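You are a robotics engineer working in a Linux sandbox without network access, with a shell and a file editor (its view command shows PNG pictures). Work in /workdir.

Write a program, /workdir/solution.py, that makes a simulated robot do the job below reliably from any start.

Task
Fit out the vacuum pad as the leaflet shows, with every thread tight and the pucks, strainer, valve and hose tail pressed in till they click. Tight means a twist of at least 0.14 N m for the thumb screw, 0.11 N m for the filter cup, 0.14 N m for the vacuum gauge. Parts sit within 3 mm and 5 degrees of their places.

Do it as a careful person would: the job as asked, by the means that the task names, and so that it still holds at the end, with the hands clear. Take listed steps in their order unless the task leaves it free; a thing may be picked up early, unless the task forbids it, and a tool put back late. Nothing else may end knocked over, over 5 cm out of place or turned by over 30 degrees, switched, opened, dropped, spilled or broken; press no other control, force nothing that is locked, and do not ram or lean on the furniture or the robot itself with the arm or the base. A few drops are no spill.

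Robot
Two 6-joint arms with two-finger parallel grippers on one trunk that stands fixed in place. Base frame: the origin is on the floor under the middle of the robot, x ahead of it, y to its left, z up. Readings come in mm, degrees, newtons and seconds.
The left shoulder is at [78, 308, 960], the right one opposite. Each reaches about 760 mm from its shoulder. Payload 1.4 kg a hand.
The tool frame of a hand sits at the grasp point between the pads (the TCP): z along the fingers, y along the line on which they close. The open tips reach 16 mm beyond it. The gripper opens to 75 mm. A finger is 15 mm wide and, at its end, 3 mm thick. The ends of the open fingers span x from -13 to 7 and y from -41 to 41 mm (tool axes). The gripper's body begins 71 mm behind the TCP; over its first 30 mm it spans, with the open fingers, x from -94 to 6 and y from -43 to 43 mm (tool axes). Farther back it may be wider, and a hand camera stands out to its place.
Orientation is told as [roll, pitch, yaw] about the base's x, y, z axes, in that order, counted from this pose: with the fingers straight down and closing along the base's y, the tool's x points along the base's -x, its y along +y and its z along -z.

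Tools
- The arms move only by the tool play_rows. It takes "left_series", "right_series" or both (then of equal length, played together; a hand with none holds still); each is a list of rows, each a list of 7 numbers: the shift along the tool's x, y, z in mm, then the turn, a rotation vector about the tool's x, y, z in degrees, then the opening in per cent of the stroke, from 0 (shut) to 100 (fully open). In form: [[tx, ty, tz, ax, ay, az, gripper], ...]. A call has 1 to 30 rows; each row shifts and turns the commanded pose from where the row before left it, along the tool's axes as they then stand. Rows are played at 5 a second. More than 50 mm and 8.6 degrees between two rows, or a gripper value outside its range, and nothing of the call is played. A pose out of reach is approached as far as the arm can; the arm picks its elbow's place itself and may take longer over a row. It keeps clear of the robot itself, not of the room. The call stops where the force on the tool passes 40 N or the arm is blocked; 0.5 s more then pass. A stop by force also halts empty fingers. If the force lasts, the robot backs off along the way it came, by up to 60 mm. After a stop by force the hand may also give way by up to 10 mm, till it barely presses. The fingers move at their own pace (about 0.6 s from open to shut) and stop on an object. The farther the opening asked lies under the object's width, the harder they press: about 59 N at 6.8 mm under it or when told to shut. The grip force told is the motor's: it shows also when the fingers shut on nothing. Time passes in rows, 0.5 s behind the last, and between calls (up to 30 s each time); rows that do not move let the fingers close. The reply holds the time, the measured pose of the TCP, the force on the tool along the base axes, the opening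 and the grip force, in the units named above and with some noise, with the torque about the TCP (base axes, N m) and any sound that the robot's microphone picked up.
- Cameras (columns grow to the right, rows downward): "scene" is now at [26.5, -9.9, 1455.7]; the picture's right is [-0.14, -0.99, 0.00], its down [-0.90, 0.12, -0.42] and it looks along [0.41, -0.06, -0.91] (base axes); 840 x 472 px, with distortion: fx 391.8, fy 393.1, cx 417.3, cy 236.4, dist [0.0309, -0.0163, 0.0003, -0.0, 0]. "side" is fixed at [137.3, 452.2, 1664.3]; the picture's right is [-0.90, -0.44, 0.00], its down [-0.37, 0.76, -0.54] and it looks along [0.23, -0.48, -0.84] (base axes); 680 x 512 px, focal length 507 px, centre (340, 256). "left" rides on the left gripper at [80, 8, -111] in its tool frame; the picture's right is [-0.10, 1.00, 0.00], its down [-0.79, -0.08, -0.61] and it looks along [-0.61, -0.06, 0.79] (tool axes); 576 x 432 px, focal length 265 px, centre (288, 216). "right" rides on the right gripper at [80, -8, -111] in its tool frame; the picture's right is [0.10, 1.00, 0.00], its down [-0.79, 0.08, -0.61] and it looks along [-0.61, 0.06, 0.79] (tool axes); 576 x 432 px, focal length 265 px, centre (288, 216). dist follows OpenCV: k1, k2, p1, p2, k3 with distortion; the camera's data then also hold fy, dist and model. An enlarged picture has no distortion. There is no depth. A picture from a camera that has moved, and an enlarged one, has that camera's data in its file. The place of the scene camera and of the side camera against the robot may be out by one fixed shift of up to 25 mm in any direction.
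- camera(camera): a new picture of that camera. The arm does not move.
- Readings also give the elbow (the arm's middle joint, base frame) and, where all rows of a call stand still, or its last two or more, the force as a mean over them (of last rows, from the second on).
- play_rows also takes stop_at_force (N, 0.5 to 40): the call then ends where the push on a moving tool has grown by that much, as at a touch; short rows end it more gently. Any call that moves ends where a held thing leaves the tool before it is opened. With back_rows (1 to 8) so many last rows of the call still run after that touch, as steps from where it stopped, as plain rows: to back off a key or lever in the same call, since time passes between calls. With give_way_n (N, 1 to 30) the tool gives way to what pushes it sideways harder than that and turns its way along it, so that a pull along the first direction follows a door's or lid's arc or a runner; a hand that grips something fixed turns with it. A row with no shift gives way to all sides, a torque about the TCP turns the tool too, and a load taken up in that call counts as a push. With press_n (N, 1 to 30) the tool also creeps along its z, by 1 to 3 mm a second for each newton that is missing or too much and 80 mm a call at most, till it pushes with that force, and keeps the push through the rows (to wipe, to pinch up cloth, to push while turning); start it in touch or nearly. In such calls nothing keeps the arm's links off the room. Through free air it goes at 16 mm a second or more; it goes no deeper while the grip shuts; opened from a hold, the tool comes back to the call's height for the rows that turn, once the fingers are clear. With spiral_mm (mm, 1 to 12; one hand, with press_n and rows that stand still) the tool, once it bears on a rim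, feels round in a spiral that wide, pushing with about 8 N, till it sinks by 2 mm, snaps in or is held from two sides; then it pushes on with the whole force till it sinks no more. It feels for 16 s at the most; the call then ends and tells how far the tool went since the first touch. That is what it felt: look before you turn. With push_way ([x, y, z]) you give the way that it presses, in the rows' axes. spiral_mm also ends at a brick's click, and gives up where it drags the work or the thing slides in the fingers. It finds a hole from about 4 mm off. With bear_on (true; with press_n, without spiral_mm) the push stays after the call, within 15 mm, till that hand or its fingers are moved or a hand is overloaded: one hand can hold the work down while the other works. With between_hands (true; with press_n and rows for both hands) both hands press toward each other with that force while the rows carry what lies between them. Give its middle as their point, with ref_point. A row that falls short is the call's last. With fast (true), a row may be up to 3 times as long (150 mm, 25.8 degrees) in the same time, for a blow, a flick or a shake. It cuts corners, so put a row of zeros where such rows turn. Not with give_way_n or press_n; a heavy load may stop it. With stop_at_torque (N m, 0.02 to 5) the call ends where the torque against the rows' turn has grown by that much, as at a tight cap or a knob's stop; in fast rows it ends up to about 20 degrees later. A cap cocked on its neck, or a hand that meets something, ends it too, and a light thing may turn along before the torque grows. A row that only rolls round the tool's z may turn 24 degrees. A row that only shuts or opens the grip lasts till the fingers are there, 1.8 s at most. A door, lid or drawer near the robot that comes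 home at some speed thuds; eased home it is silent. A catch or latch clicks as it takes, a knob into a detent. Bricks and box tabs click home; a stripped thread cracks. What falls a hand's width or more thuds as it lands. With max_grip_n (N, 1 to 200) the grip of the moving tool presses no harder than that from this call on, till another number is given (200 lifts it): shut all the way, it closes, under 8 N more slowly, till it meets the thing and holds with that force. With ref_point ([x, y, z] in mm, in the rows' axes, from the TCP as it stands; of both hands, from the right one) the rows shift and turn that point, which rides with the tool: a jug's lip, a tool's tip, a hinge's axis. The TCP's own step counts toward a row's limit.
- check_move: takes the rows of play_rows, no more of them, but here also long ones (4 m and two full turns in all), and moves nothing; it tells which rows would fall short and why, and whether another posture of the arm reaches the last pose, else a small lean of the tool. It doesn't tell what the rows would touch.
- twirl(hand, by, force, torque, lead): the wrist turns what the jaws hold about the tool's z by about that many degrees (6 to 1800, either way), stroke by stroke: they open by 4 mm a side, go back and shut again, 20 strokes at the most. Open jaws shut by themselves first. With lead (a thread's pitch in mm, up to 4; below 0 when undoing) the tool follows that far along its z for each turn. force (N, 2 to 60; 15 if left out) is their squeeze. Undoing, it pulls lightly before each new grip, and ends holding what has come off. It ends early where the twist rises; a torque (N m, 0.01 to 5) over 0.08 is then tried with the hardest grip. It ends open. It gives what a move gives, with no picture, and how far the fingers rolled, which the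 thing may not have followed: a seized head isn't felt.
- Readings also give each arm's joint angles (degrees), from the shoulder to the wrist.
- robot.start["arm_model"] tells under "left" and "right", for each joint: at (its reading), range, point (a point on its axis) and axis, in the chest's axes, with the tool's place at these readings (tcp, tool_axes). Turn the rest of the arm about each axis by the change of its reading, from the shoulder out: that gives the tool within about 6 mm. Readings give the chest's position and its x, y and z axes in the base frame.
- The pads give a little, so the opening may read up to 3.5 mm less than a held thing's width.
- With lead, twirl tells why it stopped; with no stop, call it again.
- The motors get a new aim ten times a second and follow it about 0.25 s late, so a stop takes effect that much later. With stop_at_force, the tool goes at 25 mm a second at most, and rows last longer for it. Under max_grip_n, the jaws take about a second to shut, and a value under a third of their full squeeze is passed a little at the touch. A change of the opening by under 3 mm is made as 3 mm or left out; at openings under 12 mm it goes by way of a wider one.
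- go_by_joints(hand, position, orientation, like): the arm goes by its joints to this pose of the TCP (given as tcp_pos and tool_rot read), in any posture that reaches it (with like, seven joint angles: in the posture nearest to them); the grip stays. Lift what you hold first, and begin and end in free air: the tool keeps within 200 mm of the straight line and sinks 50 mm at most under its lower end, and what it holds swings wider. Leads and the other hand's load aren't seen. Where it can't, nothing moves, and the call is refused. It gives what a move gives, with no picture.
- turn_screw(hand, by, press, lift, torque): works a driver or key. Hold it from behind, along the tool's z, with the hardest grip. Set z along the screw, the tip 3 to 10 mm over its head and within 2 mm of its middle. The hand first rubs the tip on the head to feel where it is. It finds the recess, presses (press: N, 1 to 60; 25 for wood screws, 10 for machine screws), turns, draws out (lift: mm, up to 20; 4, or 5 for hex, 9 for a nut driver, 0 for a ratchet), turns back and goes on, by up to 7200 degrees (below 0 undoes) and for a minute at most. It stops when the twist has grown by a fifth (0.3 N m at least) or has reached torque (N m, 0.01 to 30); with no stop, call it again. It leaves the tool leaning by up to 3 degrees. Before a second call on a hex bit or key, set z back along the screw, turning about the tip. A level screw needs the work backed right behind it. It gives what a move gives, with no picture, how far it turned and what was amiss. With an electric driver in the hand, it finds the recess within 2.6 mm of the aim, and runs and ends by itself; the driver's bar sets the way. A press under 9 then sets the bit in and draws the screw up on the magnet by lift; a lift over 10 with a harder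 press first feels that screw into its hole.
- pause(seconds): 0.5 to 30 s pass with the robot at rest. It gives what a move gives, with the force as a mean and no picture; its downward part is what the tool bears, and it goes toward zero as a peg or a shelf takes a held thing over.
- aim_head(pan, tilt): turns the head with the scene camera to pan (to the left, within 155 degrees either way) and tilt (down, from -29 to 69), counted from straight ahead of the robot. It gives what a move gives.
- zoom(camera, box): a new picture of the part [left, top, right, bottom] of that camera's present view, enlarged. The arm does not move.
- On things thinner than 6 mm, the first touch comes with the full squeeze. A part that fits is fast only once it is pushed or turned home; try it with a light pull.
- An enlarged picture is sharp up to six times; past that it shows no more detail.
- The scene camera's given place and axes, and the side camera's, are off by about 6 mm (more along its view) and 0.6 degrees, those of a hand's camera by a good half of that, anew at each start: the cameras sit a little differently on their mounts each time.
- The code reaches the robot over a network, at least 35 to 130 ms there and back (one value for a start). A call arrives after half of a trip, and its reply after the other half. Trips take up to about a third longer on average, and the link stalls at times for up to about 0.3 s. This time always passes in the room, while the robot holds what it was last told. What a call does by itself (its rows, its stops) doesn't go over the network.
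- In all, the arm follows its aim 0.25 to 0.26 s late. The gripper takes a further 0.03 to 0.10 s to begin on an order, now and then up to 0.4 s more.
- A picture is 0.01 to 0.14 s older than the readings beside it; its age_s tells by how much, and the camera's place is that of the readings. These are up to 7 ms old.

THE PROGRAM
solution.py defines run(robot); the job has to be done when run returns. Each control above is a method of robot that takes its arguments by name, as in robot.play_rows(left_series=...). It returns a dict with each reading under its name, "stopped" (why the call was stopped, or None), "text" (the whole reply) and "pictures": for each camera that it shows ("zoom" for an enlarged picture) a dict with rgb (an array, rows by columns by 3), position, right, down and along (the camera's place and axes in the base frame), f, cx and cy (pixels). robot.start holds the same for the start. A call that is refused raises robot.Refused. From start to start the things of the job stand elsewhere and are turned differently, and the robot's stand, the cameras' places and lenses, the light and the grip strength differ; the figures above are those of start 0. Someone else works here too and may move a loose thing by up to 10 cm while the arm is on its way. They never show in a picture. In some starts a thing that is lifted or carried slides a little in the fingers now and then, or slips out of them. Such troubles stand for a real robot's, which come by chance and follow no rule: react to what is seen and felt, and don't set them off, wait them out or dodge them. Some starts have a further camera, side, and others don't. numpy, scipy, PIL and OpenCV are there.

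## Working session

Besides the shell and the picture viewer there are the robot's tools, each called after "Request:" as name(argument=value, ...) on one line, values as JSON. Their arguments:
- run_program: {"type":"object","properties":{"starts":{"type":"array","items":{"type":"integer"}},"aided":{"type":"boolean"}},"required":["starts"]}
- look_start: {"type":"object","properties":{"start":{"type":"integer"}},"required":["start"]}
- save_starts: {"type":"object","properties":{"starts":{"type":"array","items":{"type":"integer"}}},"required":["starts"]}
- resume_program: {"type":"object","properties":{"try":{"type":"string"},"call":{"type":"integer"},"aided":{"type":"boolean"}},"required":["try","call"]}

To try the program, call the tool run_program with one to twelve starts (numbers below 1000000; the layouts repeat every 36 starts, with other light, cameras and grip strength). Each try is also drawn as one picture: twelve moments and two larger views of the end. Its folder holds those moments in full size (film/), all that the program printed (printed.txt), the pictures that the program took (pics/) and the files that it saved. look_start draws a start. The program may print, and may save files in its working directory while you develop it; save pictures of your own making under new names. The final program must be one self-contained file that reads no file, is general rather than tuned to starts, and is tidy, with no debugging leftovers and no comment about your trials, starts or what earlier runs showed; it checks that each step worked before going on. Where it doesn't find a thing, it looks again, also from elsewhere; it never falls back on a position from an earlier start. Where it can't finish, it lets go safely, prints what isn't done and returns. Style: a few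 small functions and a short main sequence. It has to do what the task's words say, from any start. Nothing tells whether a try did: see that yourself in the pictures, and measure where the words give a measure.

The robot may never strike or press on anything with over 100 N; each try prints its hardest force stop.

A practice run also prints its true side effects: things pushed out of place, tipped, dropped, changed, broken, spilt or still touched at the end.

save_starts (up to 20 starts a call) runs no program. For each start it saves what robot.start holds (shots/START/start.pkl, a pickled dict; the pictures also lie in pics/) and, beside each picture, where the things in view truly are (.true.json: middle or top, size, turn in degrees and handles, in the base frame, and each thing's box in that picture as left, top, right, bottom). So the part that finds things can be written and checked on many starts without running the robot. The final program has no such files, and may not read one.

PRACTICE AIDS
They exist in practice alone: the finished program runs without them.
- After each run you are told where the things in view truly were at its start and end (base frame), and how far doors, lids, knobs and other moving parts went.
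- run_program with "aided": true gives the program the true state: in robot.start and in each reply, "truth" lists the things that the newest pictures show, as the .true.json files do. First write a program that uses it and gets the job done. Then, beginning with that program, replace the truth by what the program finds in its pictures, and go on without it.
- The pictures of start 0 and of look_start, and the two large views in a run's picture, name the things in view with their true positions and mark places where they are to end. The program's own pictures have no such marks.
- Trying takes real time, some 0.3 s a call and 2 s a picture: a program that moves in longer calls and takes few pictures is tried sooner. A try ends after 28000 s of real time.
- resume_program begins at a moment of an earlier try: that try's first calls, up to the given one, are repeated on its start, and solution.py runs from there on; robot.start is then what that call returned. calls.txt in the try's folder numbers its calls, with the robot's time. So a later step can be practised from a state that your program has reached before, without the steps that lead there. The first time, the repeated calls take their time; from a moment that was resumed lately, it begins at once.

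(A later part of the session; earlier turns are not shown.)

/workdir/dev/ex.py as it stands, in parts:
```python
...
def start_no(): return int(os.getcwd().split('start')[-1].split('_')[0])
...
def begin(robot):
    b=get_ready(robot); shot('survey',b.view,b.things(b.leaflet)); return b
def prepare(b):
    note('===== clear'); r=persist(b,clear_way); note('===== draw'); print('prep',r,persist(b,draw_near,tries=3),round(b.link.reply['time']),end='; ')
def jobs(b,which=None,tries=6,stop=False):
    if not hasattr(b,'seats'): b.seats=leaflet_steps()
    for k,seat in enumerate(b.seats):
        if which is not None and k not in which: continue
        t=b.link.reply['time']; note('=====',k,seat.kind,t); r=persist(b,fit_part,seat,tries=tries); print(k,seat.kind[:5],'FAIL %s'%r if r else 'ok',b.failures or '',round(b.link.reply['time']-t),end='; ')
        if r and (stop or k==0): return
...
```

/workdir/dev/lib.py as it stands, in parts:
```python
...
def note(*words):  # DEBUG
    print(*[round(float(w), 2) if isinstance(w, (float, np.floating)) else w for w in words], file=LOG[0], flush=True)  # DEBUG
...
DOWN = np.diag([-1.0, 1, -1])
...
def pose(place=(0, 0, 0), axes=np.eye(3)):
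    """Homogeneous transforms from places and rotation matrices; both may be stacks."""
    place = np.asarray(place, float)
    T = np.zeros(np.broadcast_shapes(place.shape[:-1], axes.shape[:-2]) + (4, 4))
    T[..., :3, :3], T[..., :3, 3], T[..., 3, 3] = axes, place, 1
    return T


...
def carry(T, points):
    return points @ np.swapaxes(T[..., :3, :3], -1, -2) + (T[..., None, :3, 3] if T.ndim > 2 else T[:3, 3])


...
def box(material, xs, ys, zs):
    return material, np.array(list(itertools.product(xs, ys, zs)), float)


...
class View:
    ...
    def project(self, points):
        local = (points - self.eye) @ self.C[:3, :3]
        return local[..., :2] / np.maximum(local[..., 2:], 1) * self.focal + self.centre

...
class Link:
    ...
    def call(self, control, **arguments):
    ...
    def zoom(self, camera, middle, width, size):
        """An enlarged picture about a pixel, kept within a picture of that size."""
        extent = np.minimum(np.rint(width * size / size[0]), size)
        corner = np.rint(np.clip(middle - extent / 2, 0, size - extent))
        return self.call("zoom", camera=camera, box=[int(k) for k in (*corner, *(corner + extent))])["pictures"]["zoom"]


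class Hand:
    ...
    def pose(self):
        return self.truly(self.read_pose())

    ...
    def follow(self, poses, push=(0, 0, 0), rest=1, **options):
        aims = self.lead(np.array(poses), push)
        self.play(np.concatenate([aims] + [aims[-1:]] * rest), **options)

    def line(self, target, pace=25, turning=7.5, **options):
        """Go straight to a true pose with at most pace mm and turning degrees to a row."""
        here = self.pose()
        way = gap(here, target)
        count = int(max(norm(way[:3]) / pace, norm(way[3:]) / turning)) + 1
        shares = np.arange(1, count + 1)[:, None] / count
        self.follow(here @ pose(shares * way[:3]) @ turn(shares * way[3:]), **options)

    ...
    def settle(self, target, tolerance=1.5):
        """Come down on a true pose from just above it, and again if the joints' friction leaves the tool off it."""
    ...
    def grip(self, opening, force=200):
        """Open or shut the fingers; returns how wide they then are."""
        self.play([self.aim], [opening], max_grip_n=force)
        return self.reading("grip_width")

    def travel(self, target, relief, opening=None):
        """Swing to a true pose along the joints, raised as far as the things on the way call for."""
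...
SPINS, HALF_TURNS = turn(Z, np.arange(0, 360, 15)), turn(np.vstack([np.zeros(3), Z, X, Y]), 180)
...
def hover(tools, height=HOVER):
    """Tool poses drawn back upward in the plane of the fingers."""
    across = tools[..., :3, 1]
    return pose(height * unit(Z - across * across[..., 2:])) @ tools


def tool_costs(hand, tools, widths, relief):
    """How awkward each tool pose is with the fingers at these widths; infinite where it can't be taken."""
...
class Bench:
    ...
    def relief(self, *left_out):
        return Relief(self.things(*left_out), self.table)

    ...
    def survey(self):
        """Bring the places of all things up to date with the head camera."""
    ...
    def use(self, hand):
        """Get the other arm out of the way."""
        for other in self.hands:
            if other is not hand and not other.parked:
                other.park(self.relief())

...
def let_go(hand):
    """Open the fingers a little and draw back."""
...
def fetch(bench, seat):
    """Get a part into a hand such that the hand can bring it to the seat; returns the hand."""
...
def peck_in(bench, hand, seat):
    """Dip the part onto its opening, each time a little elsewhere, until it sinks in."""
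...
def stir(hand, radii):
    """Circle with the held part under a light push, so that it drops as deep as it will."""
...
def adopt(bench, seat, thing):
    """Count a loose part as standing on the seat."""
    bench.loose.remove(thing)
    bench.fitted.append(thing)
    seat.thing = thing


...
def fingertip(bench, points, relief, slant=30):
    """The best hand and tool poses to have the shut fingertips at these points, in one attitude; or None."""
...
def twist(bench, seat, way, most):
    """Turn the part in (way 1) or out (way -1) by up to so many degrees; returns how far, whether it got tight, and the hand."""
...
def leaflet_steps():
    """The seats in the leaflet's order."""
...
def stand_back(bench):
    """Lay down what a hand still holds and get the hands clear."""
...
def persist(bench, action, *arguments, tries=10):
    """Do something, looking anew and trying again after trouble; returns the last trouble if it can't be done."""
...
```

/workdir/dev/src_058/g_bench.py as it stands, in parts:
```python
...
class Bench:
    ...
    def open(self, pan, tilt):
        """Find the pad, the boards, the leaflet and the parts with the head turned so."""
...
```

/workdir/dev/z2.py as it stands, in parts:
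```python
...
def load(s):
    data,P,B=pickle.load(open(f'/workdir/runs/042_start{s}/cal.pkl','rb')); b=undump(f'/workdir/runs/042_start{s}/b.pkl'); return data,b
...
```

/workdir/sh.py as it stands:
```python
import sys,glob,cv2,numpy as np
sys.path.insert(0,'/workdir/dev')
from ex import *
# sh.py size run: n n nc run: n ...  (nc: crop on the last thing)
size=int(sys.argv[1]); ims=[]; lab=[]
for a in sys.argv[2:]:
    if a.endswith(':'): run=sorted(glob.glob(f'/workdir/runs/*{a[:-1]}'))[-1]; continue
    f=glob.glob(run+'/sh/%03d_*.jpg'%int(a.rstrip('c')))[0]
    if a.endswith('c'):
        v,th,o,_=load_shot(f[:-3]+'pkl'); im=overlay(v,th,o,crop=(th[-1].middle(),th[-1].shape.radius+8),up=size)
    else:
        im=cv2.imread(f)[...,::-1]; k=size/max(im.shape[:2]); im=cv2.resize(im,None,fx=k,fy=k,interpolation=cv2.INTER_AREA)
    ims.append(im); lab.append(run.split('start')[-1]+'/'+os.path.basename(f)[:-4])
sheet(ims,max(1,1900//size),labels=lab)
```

```bash
cd /workdir; grep -hE "measure (long|short) strip 0\.[3-6]" runs/04[4-9]*/log.txt runs/05*/log.txt /dev/null -H | cut -c1-130; python3 sh.py 470 058_start28: 139 140 141 142 144 149 152 155; sed -n 1081,1150p runs/058_start28/log.txt | grep -v "#" | cut -c1-140
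```

```text
runs/049_start0/log.txt:measure long strip 0.62 [ 0.3  3.1  0.  -0.   0.   0. ]
runs/049_start10/log.txt:measure long strip 0.65 [-0.1  1.1  0.3 -0.1  0.3  0. ]
runs/049_start12/log.txt:measure long strip 0.62 [-0.1  1.5  1.  -0.   0.  -0. ]
runs/049_start17/log.txt:measure long strip 0.62 [ 0.7  0.6  0.7  0.  -0.   0.1]
runs/051_start18/log.txt:measure long strip 0.54 [-0.1 -4.3  0.1  0.1  0.1 -0. ]
runs/051_start18/log.txt:measure long strip 0.46 [-0.6 -3.4  1.5 21.1  0.1  0.1]
runs/051_start20/log.txt:measure long strip 0.64 [-0.5  1.2  0.5  0.1  0.  -0. ]
runs/051_start20/log.txt:measure long strip 0.46 [-2.7  2.6  1.6 21.1  0.1  0.2]
runs/051_start20/log.txt:measure long strip 0.33 [ 0.3  2.7 -0.2 -0.  -0.   0.1]
runs/051_start20/log.txt:measure long strip 0.68 [-0.4  1.2  0.3 -0.1 -0.1 -0.1]
runs/057_start25/log.txt:measure long strip 0.67 [  0.7  -0.1   3.6 -33.   -0.2   0.1]
runs/057_start27/log.txt:measure long strip 0.66 [-0.3 -0.   0.6 -0.  -0.1  0.1]
runs/058_start25/log.txt:measure long strip 0.69 [  2.7  -1.5   2.3 -21.   -0.6  -0.8]
runs/058_start25/log.txt:measure long strip 0.42 [-4.1 -1.1 -1.2 -0.   0.4  0.3]
runs/058_start25/log.txt:measure long strip 0.45 [-3.8 -3.9 -0.   0.  -0.   0. ]
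runs/058_start25/log.txt:measure long strip 0.45 [-3.1 -5.2 -0.   0.  -0.   0. ]
runs/058_start25/log.txt:measure long strip 0.45 [ 2.2  8.  -0.   0.   0.   0. ]
runs/058_start25/log.txt:measure long strip 0.45 [ 1.3  8.3  0.  -0.  -0.   0. ]
runs/058_start28/log.txt:measure short strip 0.31 [-1.5  4.5  0.3 -0.  -0.2  0.7]
runs/058_start28/log.txt:measure short strip 0.34 [ 3.7  4.9  0.3 -0.1 -0.1 -0.3]
runs/058_start29/log.txt:measure long strip 0.63 [ 0.4  0.1  0.6  0.6 -0.2  0.1]
runs/058_start29/log.txt:measure long strip 0.59 [ 0.2 -0.   0.5  0.6 -0.2  0.2]
runs/058_start29/log.txt:measure long strip 0.59 [ 0.2 -0.1  0.4  0.6 -0.2  0.2]
===== 9 long strip 2295.1
found long strip 0.78 [399.1 -77.3  43.8] 12.92
found short strip 0.75 [400.   90.1   6.1] 0.08
found short strip 0.57 [488.6  27.   46.7] 14.0
 rest/free 0.84 0.83 3.3 [-1.8 -1.   7.7]
 seen short strip 0.84 6.16 [ 0.9  3.4 -2.2] 0.24
take short strip left 47.86 5.62 tilt 10.17 12 28
 seen short strip 0.73 4.84 [ 1.5 -0.8 -0. ] 0.18
  settle [ 1.4 -0.5  0.1]
 grip 11.6 [ 0.2 -1.5  0.   0.1  0.1  0. ]
 lifted 11.08 [-0.4, -0.3, 0.0]
 strip width 11.45 12
 held 0.84 [-2.3  0.1  0.1 -0.  -0.   0. ]
set down 53.48 [451.5 279.9 782.8] tilt 9.94 90.0
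  settle [0.5 0.  0. ]
 rest/free 0.61 0.58 13.03 [-2.  -2.8  4.5]
 seen long strip 0.61 3.98 [-2.9  1.7  0. ] 12.94
TROUBLE the long strip is not where it was 2368.1
found long strip 0.66 [399.1 -77.3  43.7] 13.01
 rest/free 0.59 0.6 16.01 [ 0.8  1.6 -2.1]
 seen long strip 0.59 3.77 [-1.8  0.7  0. ] 13.01
TROUBLE the long strip is not where it was 2394.4
found long strip 0.57 [399.1 -77.3  43.8] 12.94
 rest/free 0.63 0.65 16.24 [-1.   0.2 -0.2]
 seen long strip 0.63 4.57 [-3.8  0.9  0. ] 12.93
TROUBLE the long strip is not where it was 2421.9
found long strip 0.51 [308.4 322.4   5.7] 3.62
anchor right [-3.9 -2.  -2.   0.3 -0.6  0. ]
anchor right [-1.6  2.   0.4 -0.1  0.1 -0.1]
anchor right [ 0.8 -4.9  1.   0.5  0.2 -0.1]
TROUBLE no long strip is to be seen 2499.4
found long strip 0.51 [308.4 324.8   5.7] 4.07
 rest/free 0.42 0.57 18.26 [  2.8 -41.5  -3.1]
 seen long strip 0.42 6.44 [-0.7 92.5 -0.1] 0.01
TROUBLE the long strip is not where it was 2522.2
found long strip 0.48 [399.1 -77.2  43.7] 12.96
anchor left [-2.4 -1.1  0.7  0.2 -0.2  0.1]
TROUBLE no long strip is to be seen 2591.6
found long strip 0.48 [399.1 -77.3  43.8] 12.9
 rest/free 0.67 0.68 16.25 [-1.6 -0.4  0.6]
 seen long strip 0.67 4.68 [-3.6  1.1 -0. ] 12.94
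awkward None None [48.3]
TROUBLE there is no way to take the long strip 2614.3
anchor right [ 1.2  2.7  2.1 -0.3  0.2 -0.1]
found long strip 0.48 [399.1 -77.3  43.7] 12.81
anchor right [-2.3 -4.2  2.4  0.5  0.1  0.2]
anchor left [-2.7  3.2  0.4 -0.3 -0.1 -0.3]
TROUBLE no long strip is to be seen 2693.6
found long strip 0.48 [399.1 -77.3  43.7] 12.89
 rest/free 0.61 0.64 14.38 [-2.  -1.6  2.5]
 seen long strip 0.61 4.11 [-3.4  1.1  0. ] 12.93
awkward None None [48.4]
TROUBLE there is no way to take the long strip 2715.9
```

View /workdir/pics/m.png

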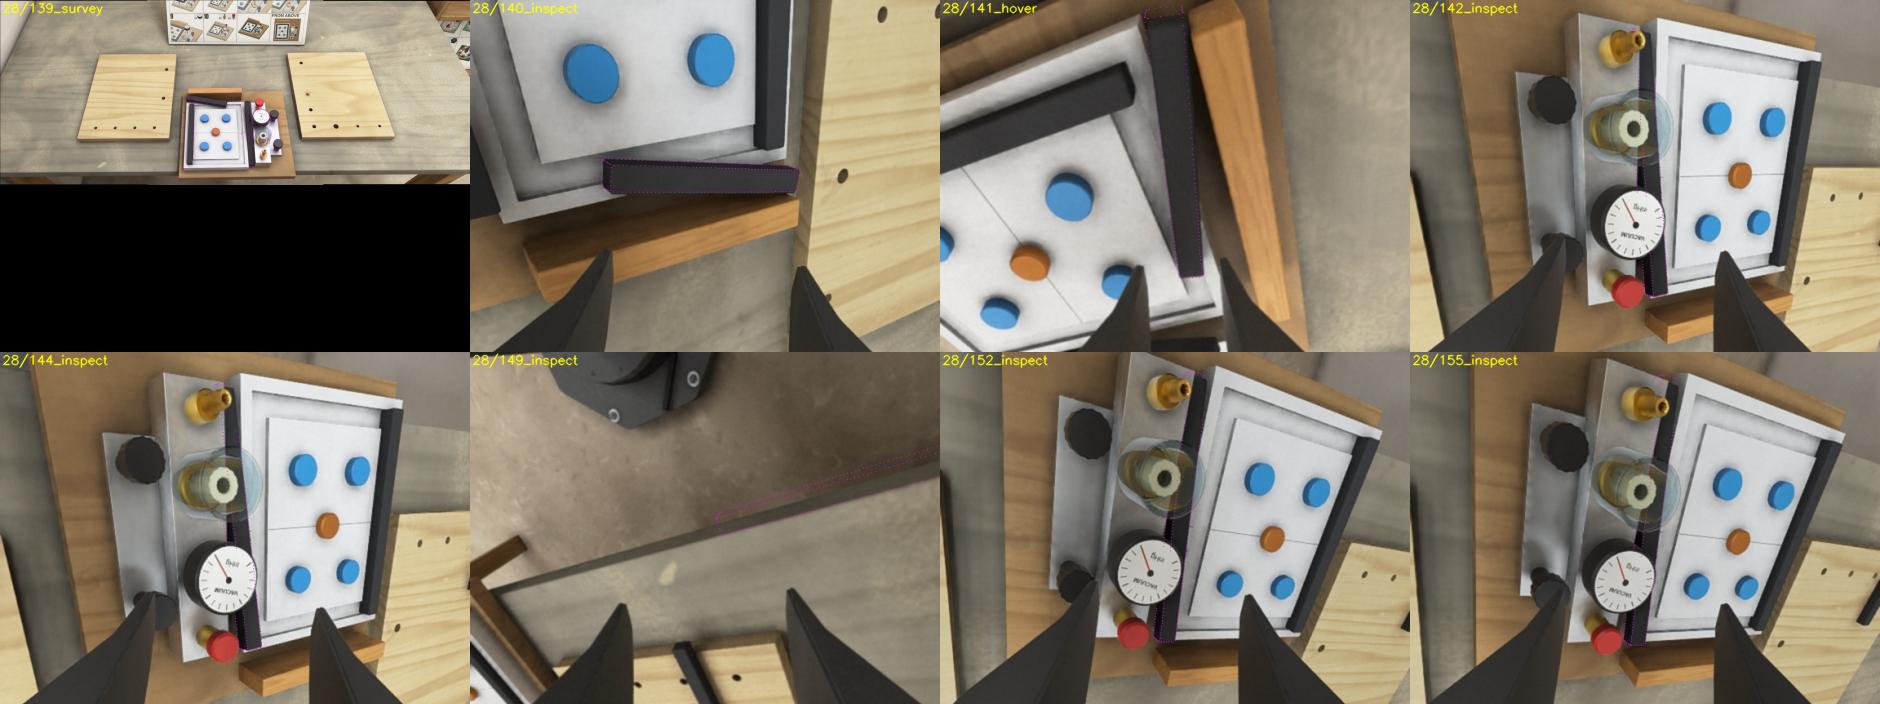

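```bash
cd /workdir; cat dev/dbg.py | sed -n '/class Log/,$p'; ls shots/0 shots/0/pics 2>/dev/null | head -20; python3 -c "
import json,glob
f=glob.glob('shots/0/**/*scene*.true.json',recursive=True)[0]; d=json.load(open(f)); d=d['things'] if isinstance(d,dict) else d
for x in d[:16]: print(x)" | cut -c1-220; cat solution.py; cat src/f_plan.py
```

```text
class Log:
    def __init__(s,robot,keep=True): s.r=robot;s.log=[];s.start=robot.start;s.Refused=robot.Refused;s.keep=keep;s.n=0
    def __getattr__(s,n):
        def f(**k):
            s.n+=1
            try: r=getattr(s.r,n)(**k)
            except s.r.Refused as e:
                print('refused',n,e); raise
            if s.keep: s.log.append((n,k,r))
            if r.get('truth'): TRUTH[0]=r['truth']
            return r
        return f
    def save(s): pickle.dump((s.start,s.log),open('log.pkl','wb'))
shots/0:
pics
start.pkl

shots/0/pics:
000_left.json
000_left.png
000_left.true.json
000_right.json
000_right.png
000_right.true.json
000_scene.json
000_scene.png
000_scene.true.json
000_side.json
000_side.png
000_side.true.json
{'name': 'vacuum pad', 'centre': [489.0, -85.0, 758.0], 'size': [270.0, 240.0, 37.0], 'yaw': -89.0, 'tilt': 0, 'foot_top_z': [740.0, 777.0], 'box': [363, 118, 512, 234]}
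{'name': 'long seal strip', 'centre': [510.0, 280.0, 764.0], 'size': [12.0, 162.0, 13.0], 'yaw': -90.0, 'tilt': 0, 'foot_top_z': [758.0, 771.0], 'box': [248, 146, 259, 216]}
{'name': 'long seal strip', 'centre': [510.0, 236.0, 764.0], 'size': [12.0, 162.0, 13.0], 'yaw': -90.0, 'tilt': 0, 'foot_top_z': [758.0, 771.0], 'box': [271, 143, 280, 214]}
{'name': 'short seal strip', 'centre': [510.0, 192.0, 764.0], 'size': [12.0, 106.0, 13.0], 'yaw': -90.0, 'tilt': 0, 'foot_top_z': [758.0, 771.0], 'box': [294, 152, 302, 199]}
{'name': 'short seal strip', 'centre': [510.0, 148.0, 764.0], 'size': [12.0, 106.0, 13.0], 'yaw': -90.0, 'tilt': 0, 'foot_top_z': [758.0, 771.0], 'box': [316, 150, 324, 197]}
{'name': 'wooden fence', 'centre': [510.0, 100.0, 770.0], 'size': [140.0, 16.0, 48.0], 'yaw': 0.0, 'tilt': 0, 'foot_top_z': [746.0, 794.0], 'box': [335, 134, 349, 201]}
{'name': 'manifold block', 'centre': [566.0, -417.0, 778.0], 'size': [94.0, 164.0, 41.0], 'yaw': -113.0, 'tilt': 0, 'foot_top_z': [758.0, 799.0], 'box': [557, 87, 603, 156]}
{'name': 'filter cartridge', 'centre': [479.0, -241.0, 752.0], 'size': [18.0, 18.0, 24.0], 'yaw': -74.0, 'tilt': 0, 'foot_top_z': [740.0, 764.0], 'box': [502, 161, 513, 174]}
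{'name': 'thumb screw', 'centre': [370.0, -400.0, 767.0], 'size': [22.0, 22.0, 46.0], 'yaw': -90.0, 'tilt': 0, 'foot_top_z': [744.0, 790.0], 'box': [596, 190, 611, 206]}
{'name': 'thumb screw', 'centre': [351.0, -518.0, 748.0], 'size': [22.0, 22.0, 46.0], 'yaw': -82.0, 'tilt': 78, 'foot_top_z': [730.0, 766.0], 'box': [649, 199, 662, 218]}
{'name': 'bronze strainer', 'centre': [353.0, -214.0, 748.0], 'size': [19.0, 19.0, 16.0], 'yaw': -6.0, 'tilt': 180, 'foot_top_z': [740.0, 756.0], 'box': [502, 219, 512, 229]}
{'name': 'support puck', 'centre': [349.0, 369.0, 748.0], 'size': [20.0, 20.0, 17.0], 'yaw': 54.0, 'tilt': 0, 'foot_top_z': [740.0, 757.0], 'box': [197, 255, 210, 266]}
{'name': 'support puck', 'centre': [370.0, 215.0, 757.0], 'size': [20.0, 20.0, 17.0], 'yaw': -90.0, 'tilt': 0, 'foot_top_z': [749.0, 766.0], 'box': [280, 233, 293, 244]}
{'name': 'support puck', 'centre': [328.0, 183.0, 748.0], 'size': [20.0, 20.0, 17.0], 'yaw': 171.0, 'tilt': 0, 'foot_top_z': [740.0, 757.0], 'box': [299, 253, 311, 265]}
{'name': 'support puck', 'centre': [370.0, 115.0, 757.0], 'size': [20.0, 20.0, 17.0], 'yaw': -90.0, 'tilt': 0, 'foot_top_z': [749.0, 766.0], 'box': [334, 227, 345, 238]}
{'name': 'filter cup', 'centre': [423.0, -342.0, 778.0], 'size': [36.0, 36.0, 40.0], 'yaw': 87.0, 'tilt': 0, 'foot_top_z': [758.0, 798.0], 'box': [553, 165, 578, 190]}
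import sys; sys.path.insert(0,'/workdir/dev')
from ex import *
@safe
def run(robot):
    if start_no()!=25: return lib.run(robot)
    b=begin(robot); prepare(b); seats=leaflet_steps()
    print(fit_all(b,seats[:12]))
    for k,roll in (9,-33),(8,33),(10,36),(9,40):
        sab(b,seats[:12],'wedge %d %d'%(k,roll),wedge,seats[k],roll)
    print(fit_all(b,seats)); persist(b,stand_back,tries=3)
# ---------------------------------------------------------------- choosing grasps

HOVER = 45  # how far above a grasp the hand arrives and leaves
RESTAGE = 10  # the cost of setting a part down to take it anew, on the scale of the costs below
ROOM_COSTS = np.array([np.inf, 9, 5, 2.5, 1, 0])
SPINS, HALF_TURNS = turn(Z, np.arange(0, 360, 15)), turn(np.vstack([np.zeros(3), Z, X, Y]), 180)
ROUND = {  # heights and widths at which the fingers may close on the round parts, the best first
    "puck": [(4, 20), (-6, 6)], "strainer": [(4, 19), (-5, 11)], "screw": [(26, 22), (8, 13)], "gauge": [(21, 42)],
    "hose tail": [(7, 15), (25, 8.4)], "valve": [(23, 20), (8, 16)], "cartridge": [(17, 18)], "cup": [(28, 36)],
}
Grasp = collections.namedtuple("Grasp", "cost effort hand tool width opening")
Push = collections.namedtuple("Push", "cost hand tool shift")
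Grips = collections.namedtuple("Grips", "T width cost")  # tool poses in a part's frame


def symmetries(kind):
    if kind == "cartridge":
        return np.vstack([SPINS, SPINS @ about(12 * Z, turn(X, 180))])
    return SPINS if kind in ROUND else HALF_TURNS[:{"manifold": 1, "fence": 2}.get(kind, 4)]


def waists(kind):
    """Where the fingers may close on a part: a frame whose y is their way, the width, a cost, the pitches about y."""
    shape, around, above = SHAPES[kind], np.arange(-180, 180, 10), np.arange(-50, 51, 10)
    if kind in ROUND:
        return ([(pose(height * Z), width, rank, around) for rank, (height, width) in enumerate(ROUND[kind])]
                + [(T, np.ptp(shape.corners[:, 2]), 5, [90]) for T in pose(shape.middle) @ turn(X, [90, -90])])
    if kind == "manifold":
        return [(pose([x, 0, 18]) @ T, 36, abs(x) / 15, above) for x in (-32, -20, 18, 30) for T in HALF_TURNS[:2]]
    if kind == "fence":
        return [(pose([x, 0, 27]), 16, abs(x) / 20, above) for x in range(-50, 51, 25)]
    places = shape.radius * np.array([-0.6, -0.3, 0, 0.3, 0.6])
    return [(pose(x * X) @ turn(X, roll) @ pose(3.5 * Z), width, abs(x) / 15, above)
            for x in places for roll, width in ((0, 12), (90, 13))]


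@functools.cache
def grips_for(kind):
    """The grips on a part in which the fingers touch nothing of it but the waist."""
    found, profile = [], np.array(FINGER[::-1]).T
    for (frame, width, cost, pitches), (depth, risk), aside in itertools.product(
            waists(kind), ((2, 3), (4, 1), (7, 0.2), (11, 0)), (-3, 0, 3)):
        for T in frame @ turn(Y, pitches) @ pose(axes=DOWN) @ pose([aside, 0, depth - 16]):
            x, y, z = carry(inv(T), SHAPES[kind].skin).T
            if not ((z < 18) & (x < 8) & (x > np.interp(z, *profile[:2]) - 2) & (abs(y) > width / 2 + 0.5)).any():
                found.append((T, width, cost + risk + abs(aside) / 3))
    return Grips(*map(np.array, zip(*found)))


def hover(tools, height=HOVER):
    """Tool poses drawn back upward in the plane of the fingers."""
    across = tools[..., :3, 1]
    return pose(height * unit(Z - across * across[..., 2:])) @ tools


def tool_costs(hand, tools, widths, relief):
    """How awkward each tool pose is with the fingers at these widths; infinite where it can't be taken."""
    margin = np.minimum(hand.reach(tools)[1], hand.reach(hover(tools))[1] + 2)
    points, fine = hand_skin(*widths), np.flatnonzero(margin > 1)
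    fine = fine[relief.room(tools[fine], points[ConvexHull(points).vertices[::2]]) > 0]
    costs = np.full(len(tools), np.inf)
    costs[fine] = ROOM_COSTS[relief.room(tools[fine], points)] + 14 / (margin[fine] + 1)
    for setback in hand.setbacks:
        costs[fine] += 4 * np.exp(-(norm(tools[fine, :3, 3] - setback[:3, 3], axis=1) / 60) ** 2
                                  - (norm(tools[fine, :3, :3] - setback[:3, :3], axis=(1, 2)) / 0.6) ** 2)
    return costs + (angle_between(tools[:, :3, 2], -Z) / 25) ** 2


def ways(hand, kind, grips, places, relief, slack, slant=0.36):
    """For each place of a part and each grip, the cost and the tool pose of the best way to have it there.

    The fingers open by slack, and their way may be out of level by slant."""
    held = symmetries(kind)[:, None] @ grips.T
    rise = np.tensordot(places[:, 2, :3], held[..., :3, 1:3], (1, 2))
    place, spin, grip = np.nonzero((abs(rise[..., 0]) < slant) & (rise[..., 1] < -0.3) & np.isfinite(grips.cost))
    costs = np.full(rise.shape[:3], np.inf)
    for width in np.unique(grips.width[grip]):
        index = tuple(column[grips.width[grip] == width] for column in (place, spin, grip))
        tools = places[index[0]] @ held[index[1:]]
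        costs[index] = tool_costs(hand, tools, (width, width + slack), relief) + 8 * abs(tools[:, 2, 1])
    return costs.min(1), lambda place, grip: places[place] @ held[costs[place, :, grip].argmin(), grip]


def squared(thing):
    """A part's pose as level fingers will have it; they roll a strip onto its nearest face."""
    roll = np.degrees(np.arctan2(*thing.T[2, 1:3]))
    return thing.T @ turn(X, (45 - (roll + 45) % 90) * ("strip" in thing.kind))


def levelled(thing):
    """The same, and a round part is spun about its axis until its y is level."""
    if thing.kind not in ROUND:
        return squared(thing)
    x, y, z = thing.T[:3, 2]
    return pose(thing.T[:3, 3]) @ turn(Z, np.degrees(np.arctan2(y, x))) @ turn(Y, np.degrees(np.arccos(min(z, 1))))


def lay_downs(kind):
    """Ways to set a part down: its attitude as the fingers open, the one it comes to rest in, and how far that is."""
    if "strip" in kind:
        return [(turn(X, roll), turn(X, rest), abs(roll - rest)) for roll, rest in ((0, 0), (30, 0), (-30, 0), (90, 90))]
    if kind not in ROUND:
        return [(np.eye(4), np.eye(4), 0)]
    rests = PARTS[kind].rests + [0] * (kind in ("cartridge", "cup"))
    return [(turn(Y, tilt), turn(Y, rest), abs(tilt - rest)) for rest in rests for tilt in {0, rest, rest + 12}]


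TIP_SIDES = np.array([side for z, half, back in ((14, 3.3, -8), (7, 4.3, -14), (-6, 6.1, -26)) for side in (
    ([0, 0.99, 0.14], [0, half, z]), ([0, -0.99, 0.14], [0, -half, z]), (X, [6, 0, z]), ([-0.73, 0, 0.68], [back, 0, z]))])


def behind(thing, heading, random, count=2500):
    """Tool poses with a side of the shut fingers just behind a part, to push it along the heading, and how ill each does."""
    attitudes = turn(random.normal(0, 38, (count, 3)) * [1, 1, 0]) @ turn(Z, random.uniform(0, 360, count)) @ pose(axes=DOWN)
    normals, spots = np.moveaxis(TIP_SIDES[random.integers(len(TIP_SIDES), size=count)], 1, 0)
    x, y, z = carry(attitudes, normals[:, None])[:, 0].T
    askew = random.uniform(-20, 20, count)
    attitudes = turn(Z, np.degrees(np.arctan2(heading[1], heading[0]) - np.arctan2(y, x)) + askew) @ attitudes
    points = carry(thing.T, thing.shape.skin) - thing.middle()
    points = points[abs(points @ np.cross(Z, heading)) < 6]
    ahead = carry(attitudes, normals[:, None])[:, 0] @ points.T
    weights = np.exp(ahead.min(1, keepdims=True) - ahead)
    touch = thing.middle() + weights @ points / weights.sum(1, keepdims=True)
    fine = (z < 0.2) & (z > -0.93) & (attitudes[:, 2, 2] < -0.25)
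    return (pose(touch - 7 * heading) @ attitudes @ pose(-spots))[fine], (4 * z ** 2 + (askew / 15) ** 2 + (spots[:, 2] > 10))[fine]


class Route:
    """The ways of a part to its goal, straight or by way of a free spot where it is taken anew."""

    def __init__(self, hands, kind, goal, relief, spots):
        self.hands, self.kind, self.goal, self.relief, self.spots = hands, kind, goal, relief, spots

    def straight(self, hand, grips):
        """For each grip the cost of ending at the goal, and a function that gives the tool pose there."""
        if self.goal is None:
            return np.full(len(grips.T), np.inf), None
        costs, tool = ways(hand, self.kind, grips, self.goal[None], self.relief, 7, 0.1)
        slant = angle_between(grips.T[:, :3, 2], -Z)
        grazing = angle_between(grips.T[:, :3, :3] @ hand.mount[:3, 3], Z) * (self.kind not in ("cartridge", "long strip", "short strip"))
        costs = costs[0] + (np.minimum(slant, 180 - slant) / 22) ** 2 + (np.maximum(grazing - 60, 0) / 12) ** 2
        return costs, lambda grip: tool(0, grip)

    def stops(self):
        """Poses in which the part may be set down, those it then rests in, and the cost of going on from there."""
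        shape, grips, downs, rests, costs = SHAPES[self.kind], grips_for(self.kind), [], [], []
        moves = (pose(self.spots)[:, None] @ turn(Z, np.arange(0, 360, 30))).reshape(-1, 4, 4)
        for *attitude, fall in lay_downs(self.kind):
            down, rest = (moves @ pose(-carry(T, shape.middle) * [1, 1, 0] - carry(T, shape.corners)[:, 2].min() * Z) @ T
                          for T in attitude)
            ground = self.relief.under(carry(rest, shape.skin)) - moves[:, None, 2, 3:]
            flat = (ground[..., -1].max(1) < 2) & ((ground[..., 0] > -2).mean(1) > 0.8)
            clearance = 1 + fall / 7 * ("strip" in self.kind)
            downs.append(pose(clearance * Z) @ down[flat]), rests.append(rest[flat]), costs.append(np.full(flat.sum(), fall / 6))
        downs, rests, costs = map(np.concatenate, (downs, rests, costs))
        unique, index = np.unique(rests.round(3), axis=0, return_inverse=True)
        onward = 3 * RESTAGE + angle_between(unique[:, :3, 2], Z) / 8 + norm(abs(unique[:, :2, 3]) - [370, 300], axis=1) / 40
        for hand in self.hands:
            ending = grips.cost + self.straight(hand, grips)[0]
            best = np.argsort(ending)[:90]
            wanted = Grips(grips.T[best], grips.width[best], ending[best])
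            onward = np.minimum(onward, (ways(hand, self.kind, wanted, unique, self.relief, 12)[0] + wanted.cost).min(1))
        return downs, rests, RESTAGE + costs + onward[index.ravel()]

    def by_stop(self, hand, grips):
        """For each grip the cost of the way by a stop, and a function that gives the tool pose and the rest there."""
        downs, rests, onward = self.stops
        costs, tool = ways(hand, self.kind, grips, downs, self.relief, 7, 0.9 if "strip" in self.kind else 0.36)
        costs = costs + onward[:, None]
        return costs.min(0, initial=np.inf), lambda grip: (tool(costs[:, grip].argmin(), grip), rests[costs[:, grip].argmin()])

    def grasp(self, thing, relief, random):
        """The best way to take a part up: its cost, the hand, the tool pose, the width and the opening; or None."""
        grips, place, starts = grips_for(self.kind), levelled(thing)[None], []
        for hand, slack in itertools.product(self.hands, (16, 7)):
            costs, tool = ways(hand, self.kind, grips, place, relief, slack)
            starts.append((hand, slack, costs[0] + grips.cost + 20 / slack + random.uniform(0, 0.6, len(grips.T)), tool))
        onward = {hand: self.straight(hand, grips)[0] for hand in self.hands}
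        least = {hand: np.min([costs for other, _, costs, _ in starts if other is hand], 0) for hand in self.hands}
        direct = min((least[hand] + onward[hand]).min() for hand in self.hands)
        for hand in self.hands:
            if least[hand].min() + RESTAGE + 8 < direct:
                best = np.argsort(least[hand] + 100 * np.maximum(least[hand] - least[hand].min() - 14, 0))[:120]
                wanted = Grips(grips.T[best], grips.width[best], least[hand][best])
                onward[hand][best] = np.minimum(onward[hand][best], self.by_stop(hand, wanted)[0])
        hand, slack, costs, tool = min(starts, key=lambda start: (start[2] + onward[start[0]]).min())
        grip = (costs + onward[hand]).argmin()
        cost, width = costs[grip] + onward[hand][grip], grips.width[grip]
        return Grasp(cost, costs[grip], hand, tool(0, grip), width, width + slack) if np.isfinite(cost) else None

    def prospects(self, thing, shifts):
        """Roughly what it would cost to take a part, were it moved by each of the shifts."""
        grips = grips_for(self.kind)
        some = Grips(*(column[::len(grips.T) // 130 + 1] for column in grips))
        places = pose(shifts) @ levelled(thing)
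        costs = [40 + abs(norm((thing.middle() + shifts - arm_base(hand.side))[:, :2], axis=1) - 370) / 4 for hand in self.hands]
        for hand in self.hands:
            onward = some.cost + np.minimum(self.straight(hand, some)[0], RESTAGE)
            costs.append((ways(hand, self.kind, some, places, self.relief, 16)[0] + onward).min(1))
        return np.min(costs, 0)

    def push(self, thing, relief, bounds, random):
        """The best way to shove a part over level ground, within bounds, to where it is easier to take; or None."""
        points, middle = carry(thing.T, thing.shape.skin), thing.middle()
        shifts = SPINS[:, None, :3, 0] * np.arange(5, 221, 5)[:, None]
        free = self.relief.depth(points + shifts[:, :, None]).max(-1) < max(self.relief.depth(points).max(), 0) + 1.5
        free &= abs(self.relief.under(middle + shifts)[..., 0] - self.relief.under(middle)[0]) < 7
        free &= ((middle + shifts >= np.minimum(bounds[0], middle)) & (middle + shifts <= np.maximum(bounds[1], middle))).all(-1)
        shifts, free = shifts[:, 3::4], free.cumprod(1)[:, 3::4] > 0
        hopes, best = np.full(free.shape, np.inf), Push(np.inf, None, None, None)
        hopes[free] = self.prospects(thing, shifts[free]) + norm(shifts[free], axis=1) / 30
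        for k in np.argsort(hopes.min(1)):
            if hopes[k].min() + 1 > best.cost:
                break
            tools, flaws = behind(thing, unit(shifts[k, 0]), random)
            for hand in self.hands:
                costs = tool_costs(hand, tools, [0], relief)
                for shift, hope in zip(shifts[k, free[k]], hopes[k]):
                    fine = np.isfinite(costs)
                    costs[fine] = np.maximum(costs[fine], tool_costs(hand, pose(shift) @ tools[fine], [0], self.relief))
                    pick = (costs + flaws).argmin()
                    if hope + (costs + flaws)[pick] / 2 < best.cost:
                        best = Push(hope + (costs + flaws)[pick] / 2, hand, tools[pick], shift)
        return best if best.hand else None
```

```bash
cd /workdir; cat >> dev/ex.py <<'E'

def monitor(log,b):
    """after every move, a close picture of the plate and the truth"""
    inner=log.r; os.makedirs('mon',exist_ok=True); f=open('mon.txt','w'); last=[None]; k=[0]
    px=b.head.project(b.pad.T[:3,3]); w=190; h=int(w*b.head.size[1]/b.head.size[0]); box=[int(px[0]-w/2),int(px[1]-h/2)]; box+=[box[0]+w,box[1]+h]
    class W:
        start=inner.start; Refused=inner.Refused
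        def __getattr__(s,n):
            def g(**kw):
                r=getattr(inner,n)(**kw)
                st=[x.name for x in traceback.extract_stack() if x.filename.endswith(('lib.py','solution.py')) and x.name not in ('call','play','persist','run','<lambda>')]
                if n in ('play_rows','go_by_joints','pause') and not (n=='play_rows' and 'travel' in st) and not 'take' in st:
                    z=inner.zoom(camera='scene',box=box); t=z['truth']; t=t['things'] if isinstance(t,dict) else t; k[0]+=1
                    cv2.imwrite('mon/%04d.jpg'%k[0],z['pictures']['zoom']['rgb'][...,::-1],[1,92])
                    now={}
                    for x in t:
                        if 'strip' in x['name'] or x['name']=='vacuum pad': now.setdefault(x['name'][:4],[]).append([int(v) for v in (*x['centre'],x['yaw'],x['tilt'])])
                    ch=''
                    if last[0]:
                        for q in now:
                            if len(now[q])==len(last[0].get(q,[])) and now[q]!=last[0][q]: ch+=' %s%s'%(q,(np.array(now[q])-last[0][q]).tolist())
                    last[0]=now
                    print(k[0],r['time'],'>'.join(st[-4:]),r['left_ft_force'],r['right_ft_force'],'thud' if 'thud' in r['text'] else '','CHANGE'+ch if ch else '',file=f,flush=True)
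                return r
            return g
    log.r=W()
E
cat > solution.py <<'E'
import sys; sys.path.insert(0,'/workdir/dev')
from ex import *
def idle(b):
    for _ in range(10): b.link.call('pause',seconds=30)
def rub(b):
    hand,tools=fingertip(b,carry(b.pad.T,np.array([[-35,0,0.]])),b.relief())
    b.use(hand); hand.travel(pose(35*Z)@tools[0],b.relief(),0); hand.settle(pose(4*Z)@tools[0])
    for k in range(30):
        hand.follow(pose(7*SPINS[::2,:3,0])@tools[0],-(6+k%3*4)*Z,rest=0)
    for k in range(15):
        hand.line(pose(10*Z)@tools[0],5,rest=0); hand.line(pose(-5*Z)@tools[0],3)
    hand.line(pose(40*Z)@tools[0]); hand.grip(50)
def haul(b,seat):
    hand=b.hands[1]; tools=seat.pose(b)@SPINS@pose(19*Z,DOWN); tool=tools[tool_costs(hand,tools,[19,30],b.relief(seat.thing)).argmin()]
    b.use(hand); hand.travel(hover(tool),b.relief(),30); hand.settle(tool); hand.width=19
    for k in range(12):
        hand.grip(0,24 if k%2 else 200)
        for d in (X,-X,Y,-Y) if k>=6 else ():
            hand.line(pose(6*d)@tool,2,push=10*d)
        hand.line(tool,2); hand.grip(28)
    let_go(hand); b.survey()
def pegs(b,seat):
    hand=fetch(b,seat)
    for k in range(4):
        peck_in(b,hand,seat); stir(hand,(2,4,5,4,5,2)); hand.line(hover(hand.pose()),8)
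    peck_in(b,hand,seat); adopt(b,seat,let_go(hand))
def cycle(b,seat,deg):
    twist(b,seat,-1,deg); twist(b,seat,1,3000)
@safe
def run(robot):
    b=begin(robot); prepare(b); b.seats=s=leaflet_steps()
    if start_no() in (28,13):
        jobs(b,[0,1,8,9,10,11]); monitor(robot,b); jobs(b,[13,14])
        for _ in range(2): print(persist(b,cycle,s[14],700,tries=1))
        jobs(b,[15,16])
    else:
        jobs(b,[7,8,9,10,11]); stand_back(b); monitor(robot,b)
        for f,*a in (idle,),(rub,),(pegs,s[3]),(haul,s[7]):
            note('=====',f.__name__); print(f.__name__,persist(b,f,*a,tries=2),round(b.link.reply['time']))
    stand_back(b)
E
python3 -c "
import sys; sys.path.insert(0,'.'); import solution"
```

```text
(no output)
```

Request:
run_program(starts=[28,13,12,9], aided=true)

```text
start 28: the program ran to its end; ended at 1911 s after 2029 calls; force stops 0; side effects: none; picture: runs/059_start28/film.png
truly, at the start (base frame, mm): vacuum pad middle [530.0, -40.0, 758.0], turned -90.0 degrees; long seal strip middle [560.0, 330.0, 764.0], turned -90.0 degrees; long seal strip middle [560.0, 286.0, 764.0], turned -90.0 degrees; short seal strip middle [560.0, 242.0, 764.0], turned -90.0 degrees; short seal strip middle [560.0, 198.0, 764.0], turned -90.0 degrees; wooden fence middle [560.0, 150.0, 770.0], turned 0.0 degrees; manifold block middle [657.0, -378.0, 778.0], turned -6.0 degrees; filter cartridge middle [520.0, -278.0, 770.0], turned 18.0 degrees; thumb screw middle [554.0, -470.0, 748.0], turned -55.0 degrees; thumb screw middle [375.0, -464.0, 748.0], turned 176.0 degrees; bronze strainer middle [420.0, -295.0, 758.0], turned -90.0 degrees; support puck middle [514.0, 403.0, 748.0], turned 29.0 degrees; support puck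 middle [415.0, 390.0, 748.0], turned 176.0 degrees; support puck middle [420.0, 215.0, 757.0], turned -90.0 degrees; support puck middle [404.0, 121.0, 757.0], turned 75.0 degrees; filter cup middle [572.0, -240.0, 778.0], turned -90.0 degrees
truly, at the end (base frame, mm): vacuum pad middle [408.0, -40.0, 758.0], turned -90.0 degrees; long seal strip middle [395.0, -52.0, 779.0], turned -90.0 degrees; long seal strip middle [393.0, 69.0, 781.0], turned -90.0 degrees; short seal strip middle [319.0, 8.0, 779.0], turned -180.0 degrees; short seal strip middle [477.0, 8.0, 783.0], turned -180.0 degrees; wooden fence middle [560.0, 150.0, 770.0], turned 0.0 degrees; manifold block middle [395.0, -102.0, 780.0], turned -89.0 degrees; filter cartridge middle [367.0, -100.0, 802.0], turned -156.0 degrees; thumb screw middle [435.0, -137.0, 775.0], turned 71.0 degrees; thumb screw middle [375.0, -464.0, 748.0], turned 176.0 degrees; bronze strainer middle [420.0, -295.0, 758.0], turned -90.0 degrees; support puck middle [514.0, 403.0, 748.0], turned 29.0 degrees; support puck middle [415.0, 390.0, 748.0], turned 176.0 degrees; support puck middle [420.0, 215.0, 757.0], turned -90.0 degrees; support puck middle [404.0, 121.0, 757.0], turned 75.0 degrees; filter cup middle [367.0, -101.0, 804.0], turned 0.0 degrees
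prep None None 154; Trying again, as the manifold had to be shoved
Trying again, as the manifold's nipple does not find its hole
0 manif ok 2 243; 1 screw ok  190; 8 long  ok  101; 9 long  ok  93; Trying again, as the short strip is not where it was
Trying again, as the short strip does not go into the groove
10 short ok 2 298; 11 short ok  90; 13 cartr ok  67; 14 cup ok  152; None
None
15 gauge ok  163; 16 hose  ok  53; cpu 194

start 13: the program ran to its end; ended at 1830 s after 1912 calls; force stops 0; side effects: none; picture: runs/059_start13/film.png
truly, at the start (base frame, mm): vacuum pad middle [406.0, -88.0, 758.0], turned -85.0 degrees; long seal strip middle [507.0, 323.0, 746.0], turned 162.0 degrees; long seal strip middle [410.0, 236.0, 764.0], turned -90.0 degrees; short seal strip middle [294.0, 192.0, 764.0], turned 163.0 degrees; short seal strip middle [410.0, 148.0, 764.0], turned -90.0 degrees; wooden fence middle [410.0, 100.0, 770.0], turned 0.0 degrees; manifold block middle [420.0, -492.0, 778.0], turned -22.0 degrees; filter cartridge middle [385.0, -337.0, 770.0], turned 129.0 degrees; thumb screw middle [270.0, -400.0, 767.0], turned -90.0 degrees; thumb screw middle [291.0, -545.0, 748.0], turned -114.0 degrees; bronze strainer middle [270.0, -345.0, 758.0], turned -90.0 degrees; support puck middle [319.0, 357.0, 748.0], turned 2.0 degrees; support puck middle [365.0, 349.0, 748.0], turned 126.0 degrees; support puck middle [227.0, 248.0, 748.0], turned 62.0 degrees; support puck middle [270.0, 115.0, 757.0], turned -90.0 degrees; filter cup middle [368.0, -268.0, 778.0], turned -5.0 degrees
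truly, at the end (base frame, mm): vacuum pad middle [376.0, -88.0, 758.0], turned -85.0 degrees; long seal strip middle [359.0, -123.0, 781.0], turned 96.0 degrees; long seal strip middle [354.0, 18.0, 779.0], turned -85.0 degrees; short seal strip middle [284.0, -48.0, 781.0], turned -175.0 degrees; short seal strip middle [433.0, -43.0, 779.0], turned -175.0 degrees; wooden fence middle [410.0, 100.0, 770.0], turned 0.0 degrees; manifold block middle [368.0, -151.0, 780.0], turned -85.0 degrees; filter cartridge middle [340.0, -153.0, 802.0], turned -120.0 degrees; thumb screw middle [410.0, -183.0, 775.0], turned 38.0 degrees; thumb screw middle [291.0, -545.0, 748.0], turned -114.0 degrees; bronze strainer middle [270.0, -345.0, 758.0], turned -90.0 degrees; support puck middle [319.0, 357.0, 748.0], turned 2.0 degrees; support puck middle [365.0, 349.0, 748.0], turned 126.0 degrees; support puck middle [227.0, 248.0, 748.0], turned 62.0 degrees; support puck middle [270.0, 115.0, 757.0], turned -90.0 degrees; filter cup middle [340.0, -153.0, 804.0], turned 19.0 degrees
prep None None 157; 0 manif ok  87; Trying again, as the screw is not where it was
1 screw ok 1 211; 8 long  ok  94; 9 long  ok  140; 10 short ok  111; Trying again, as stopped in row 4 (left hand): the held thing left the tool; the commanded pose is now the measured one
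Trying again, as the short strip is not where it was
11 short ok 2 230; 13 cartr ok  60; 14 cup ok  166; None
None
15 gauge ok  170; 16 hose  ok  59; cpu 184

start 12: the program ran to its end; ended at 1542 s after 1085 calls; force stops 0; side effects: none; picture: runs/059_start12/film.png
truly, at the start (base frame, mm): vacuum pad middle [430.0, -40.0, 758.0], turned -90.0 degrees; long seal strip middle [460.0, 330.0, 764.0], turned -90.0 degrees; long seal strip middle [460.0, 286.0, 764.0], turned -90.0 degrees; short seal strip middle [302.0, 142.0, 764.0], turned 66.0 degrees; short seal strip middle [460.0, 198.0, 764.0], turned -90.0 degrees; wooden fence middle [460.0, 150.0, 770.0], turned 0.0 degrees; manifold block middle [530.0, -406.0, 778.0], turned -140.0 degrees; filter cartridge middle [418.0, -240.0, 770.0], turned -90.0 degrees; thumb screw middle [320.0, -350.0, 767.0], turned -90.0 degrees; thumb screw middle [337.0, -447.0, 748.0], turned -36.0 degrees; bronze strainer middle [320.0, -295.0, 758.0], turned -90.0 degrees; support puck middle [286.0, 405.0, 748.0], turned -176.0 degrees; support puck middle [320.0, 265.0, 757.0], turned -90.0 degrees; support puck middle [320.0, 215.0, 757.0], turned -90.0 degrees; support puck middle [424.0, 366.0, 748.0], turned -61.0 degrees; filter cup middle [472.0, -240.0, 778.0], turned -90.0 degrees
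truly, at the end (base frame, mm): vacuum pad middle [407.0, -51.0, 758.0], turned -94.0 degrees; long seal strip middle [402.0, 65.0, 783.0], turned -98.0 degrees; long seal strip middle [392.0, -62.0, 779.0], turned -94.0 degrees; short seal strip middle [321.0, 5.0, 779.0], turned -4.0 degrees; short seal strip middle [471.0, -8.0, 779.0], turned 176.0 degrees; wooden fence middle [460.0, 150.0, 770.0], turned 0.0 degrees; manifold block middle [530.0, -406.0, 778.0], turned -140.0 degrees; filter cartridge middle [418.0, -240.0, 770.0], turned -90.0 degrees; thumb screw middle [320.0, -350.0, 767.0], turned -90.0 degrees; thumb screw middle [337.0, -447.0, 748.0], turned -36.0 degrees; bronze strainer middle [387.0, -11.0, 785.0], turned 2.0 degrees; support puck middle [436.0, 22.0, 778.0], turned -138.0 degrees; support puck middle [320.0, 265.0, 757.0], turned -90.0 degrees; support puck middle [320.0, 215.0, 757.0], turned -90.0 degrees; support puck middle [424.0, 366.0, 748.0], turned -61.0 degrees; filter cup middle [472.0, -240.0, 778.0], turned -90.0 degrees
prep None None 146; 7 strai ok  57; Trying again, as the long strip is not where it was
Trying again, as the long strip had to be shoved
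Trying again, as the long strip had to be shoved
Trying again, as the long strip is not where it was
8 long  ok 4 234; 9 long  ok  97; 10 short ok  97; 11 short ok  83; idle None 1029
rub None 1177
pegs None 1355
haul None 1541
cpu 153

start 9: the program ran to its end; ended at 1726 s after 1101 calls; force stops 0; side effects: none; picture: runs/059_start9/film.png
truly, at the start (base frame, mm): vacuum pad middle [380.0, -40.0, 758.0], turned -90.0 degrees; long seal strip middle [410.0, 330.0, 764.0], turned -90.0 degrees; long seal strip middle [410.0, 286.0, 764.0], turned -90.0 degrees; short seal strip middle [260.0, 250.0, 764.0], turned -110.0 degrees; short seal strip middle [410.0, 198.0, 764.0], turned -90.0 degrees; wooden fence middle [410.0, 150.0, 770.0], turned 0.0 degrees; manifold block middle [411.0, -441.0, 778.0], turned 19.0 degrees; filter cartridge middle [321.0, -208.0, 770.0], turned -96.0 degrees; thumb screw middle [270.0, -350.0, 767.0], turned -90.0 degrees; thumb screw middle [256.0, -481.0, 748.0], turned -94.0 degrees; bronze strainer middle [270.0, -295.0, 758.0], turned -90.0 degrees; support puck middle [233.0, 350.0, 747.0], turned 32.0 degrees; support puck middle [311.0, 399.0, 748.0], turned -18.0 degrees; support puck middle [251.0, 121.0, 757.0], turned -77.0 degrees; support puck middle [270.0, 165.0, 757.0], turned -90.0 degrees; filter cup middle [207.0, -214.0, 758.0], turned 57.0 degrees
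truly, at the end (base frame, mm): vacuum pad middle [392.0, -48.0, 758.0], turned -92.0 degrees; long seal strip middle [382.0, 84.0, 766.0], turned 89.0 degrees; long seal strip middle [378.0, -60.0, 779.0], turned -91.0 degrees; short seal strip middle [304.0, 2.0, 779.0], turned 179.0 degrees; short seal strip middle [453.0, -2.0, 779.0], turned 178.0 degrees; wooden fence middle [410.0, 150.0, 770.0], turned 0.0 degrees; manifold block middle [411.0, -441.0, 778.0], turned 19.0 degrees; filter cartridge middle [321.0, -208.0, 770.0], turned -96.0 degrees; thumb screw middle [270.0, -350.0, 767.0], turned -90.0 degrees; thumb screw middle [256.0, -481.0, 748.0], turned -94.0 degrees; bronze strainer middle [379.0, 0.0, 778.0], turned 7.0 degrees; support puck middle [233.0, 350.0, 747.0], turned 32.0 degrees; support puck middle [417.0, 26.0, 778.0], turned 56.0 degrees; support puck middle [246.0, 118.0, 747.0], turned -46.0 degrees; support puck middle [270.0, 166.0, 757.0], turned -90.0 degrees; filter cup middle [207.0, -214.0, 758.0], turned 57.0 degrees
prep None None 137; 7 strai ok  61; 8 long  ok  105; 9 long  ok  96; 10 short ok  100; Trying again, as the short strip does not go into the groove
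11 short ok 1 330; idle None 1147
rub None 1302
pegs None 1475
haul None 1723
cpu 116
```

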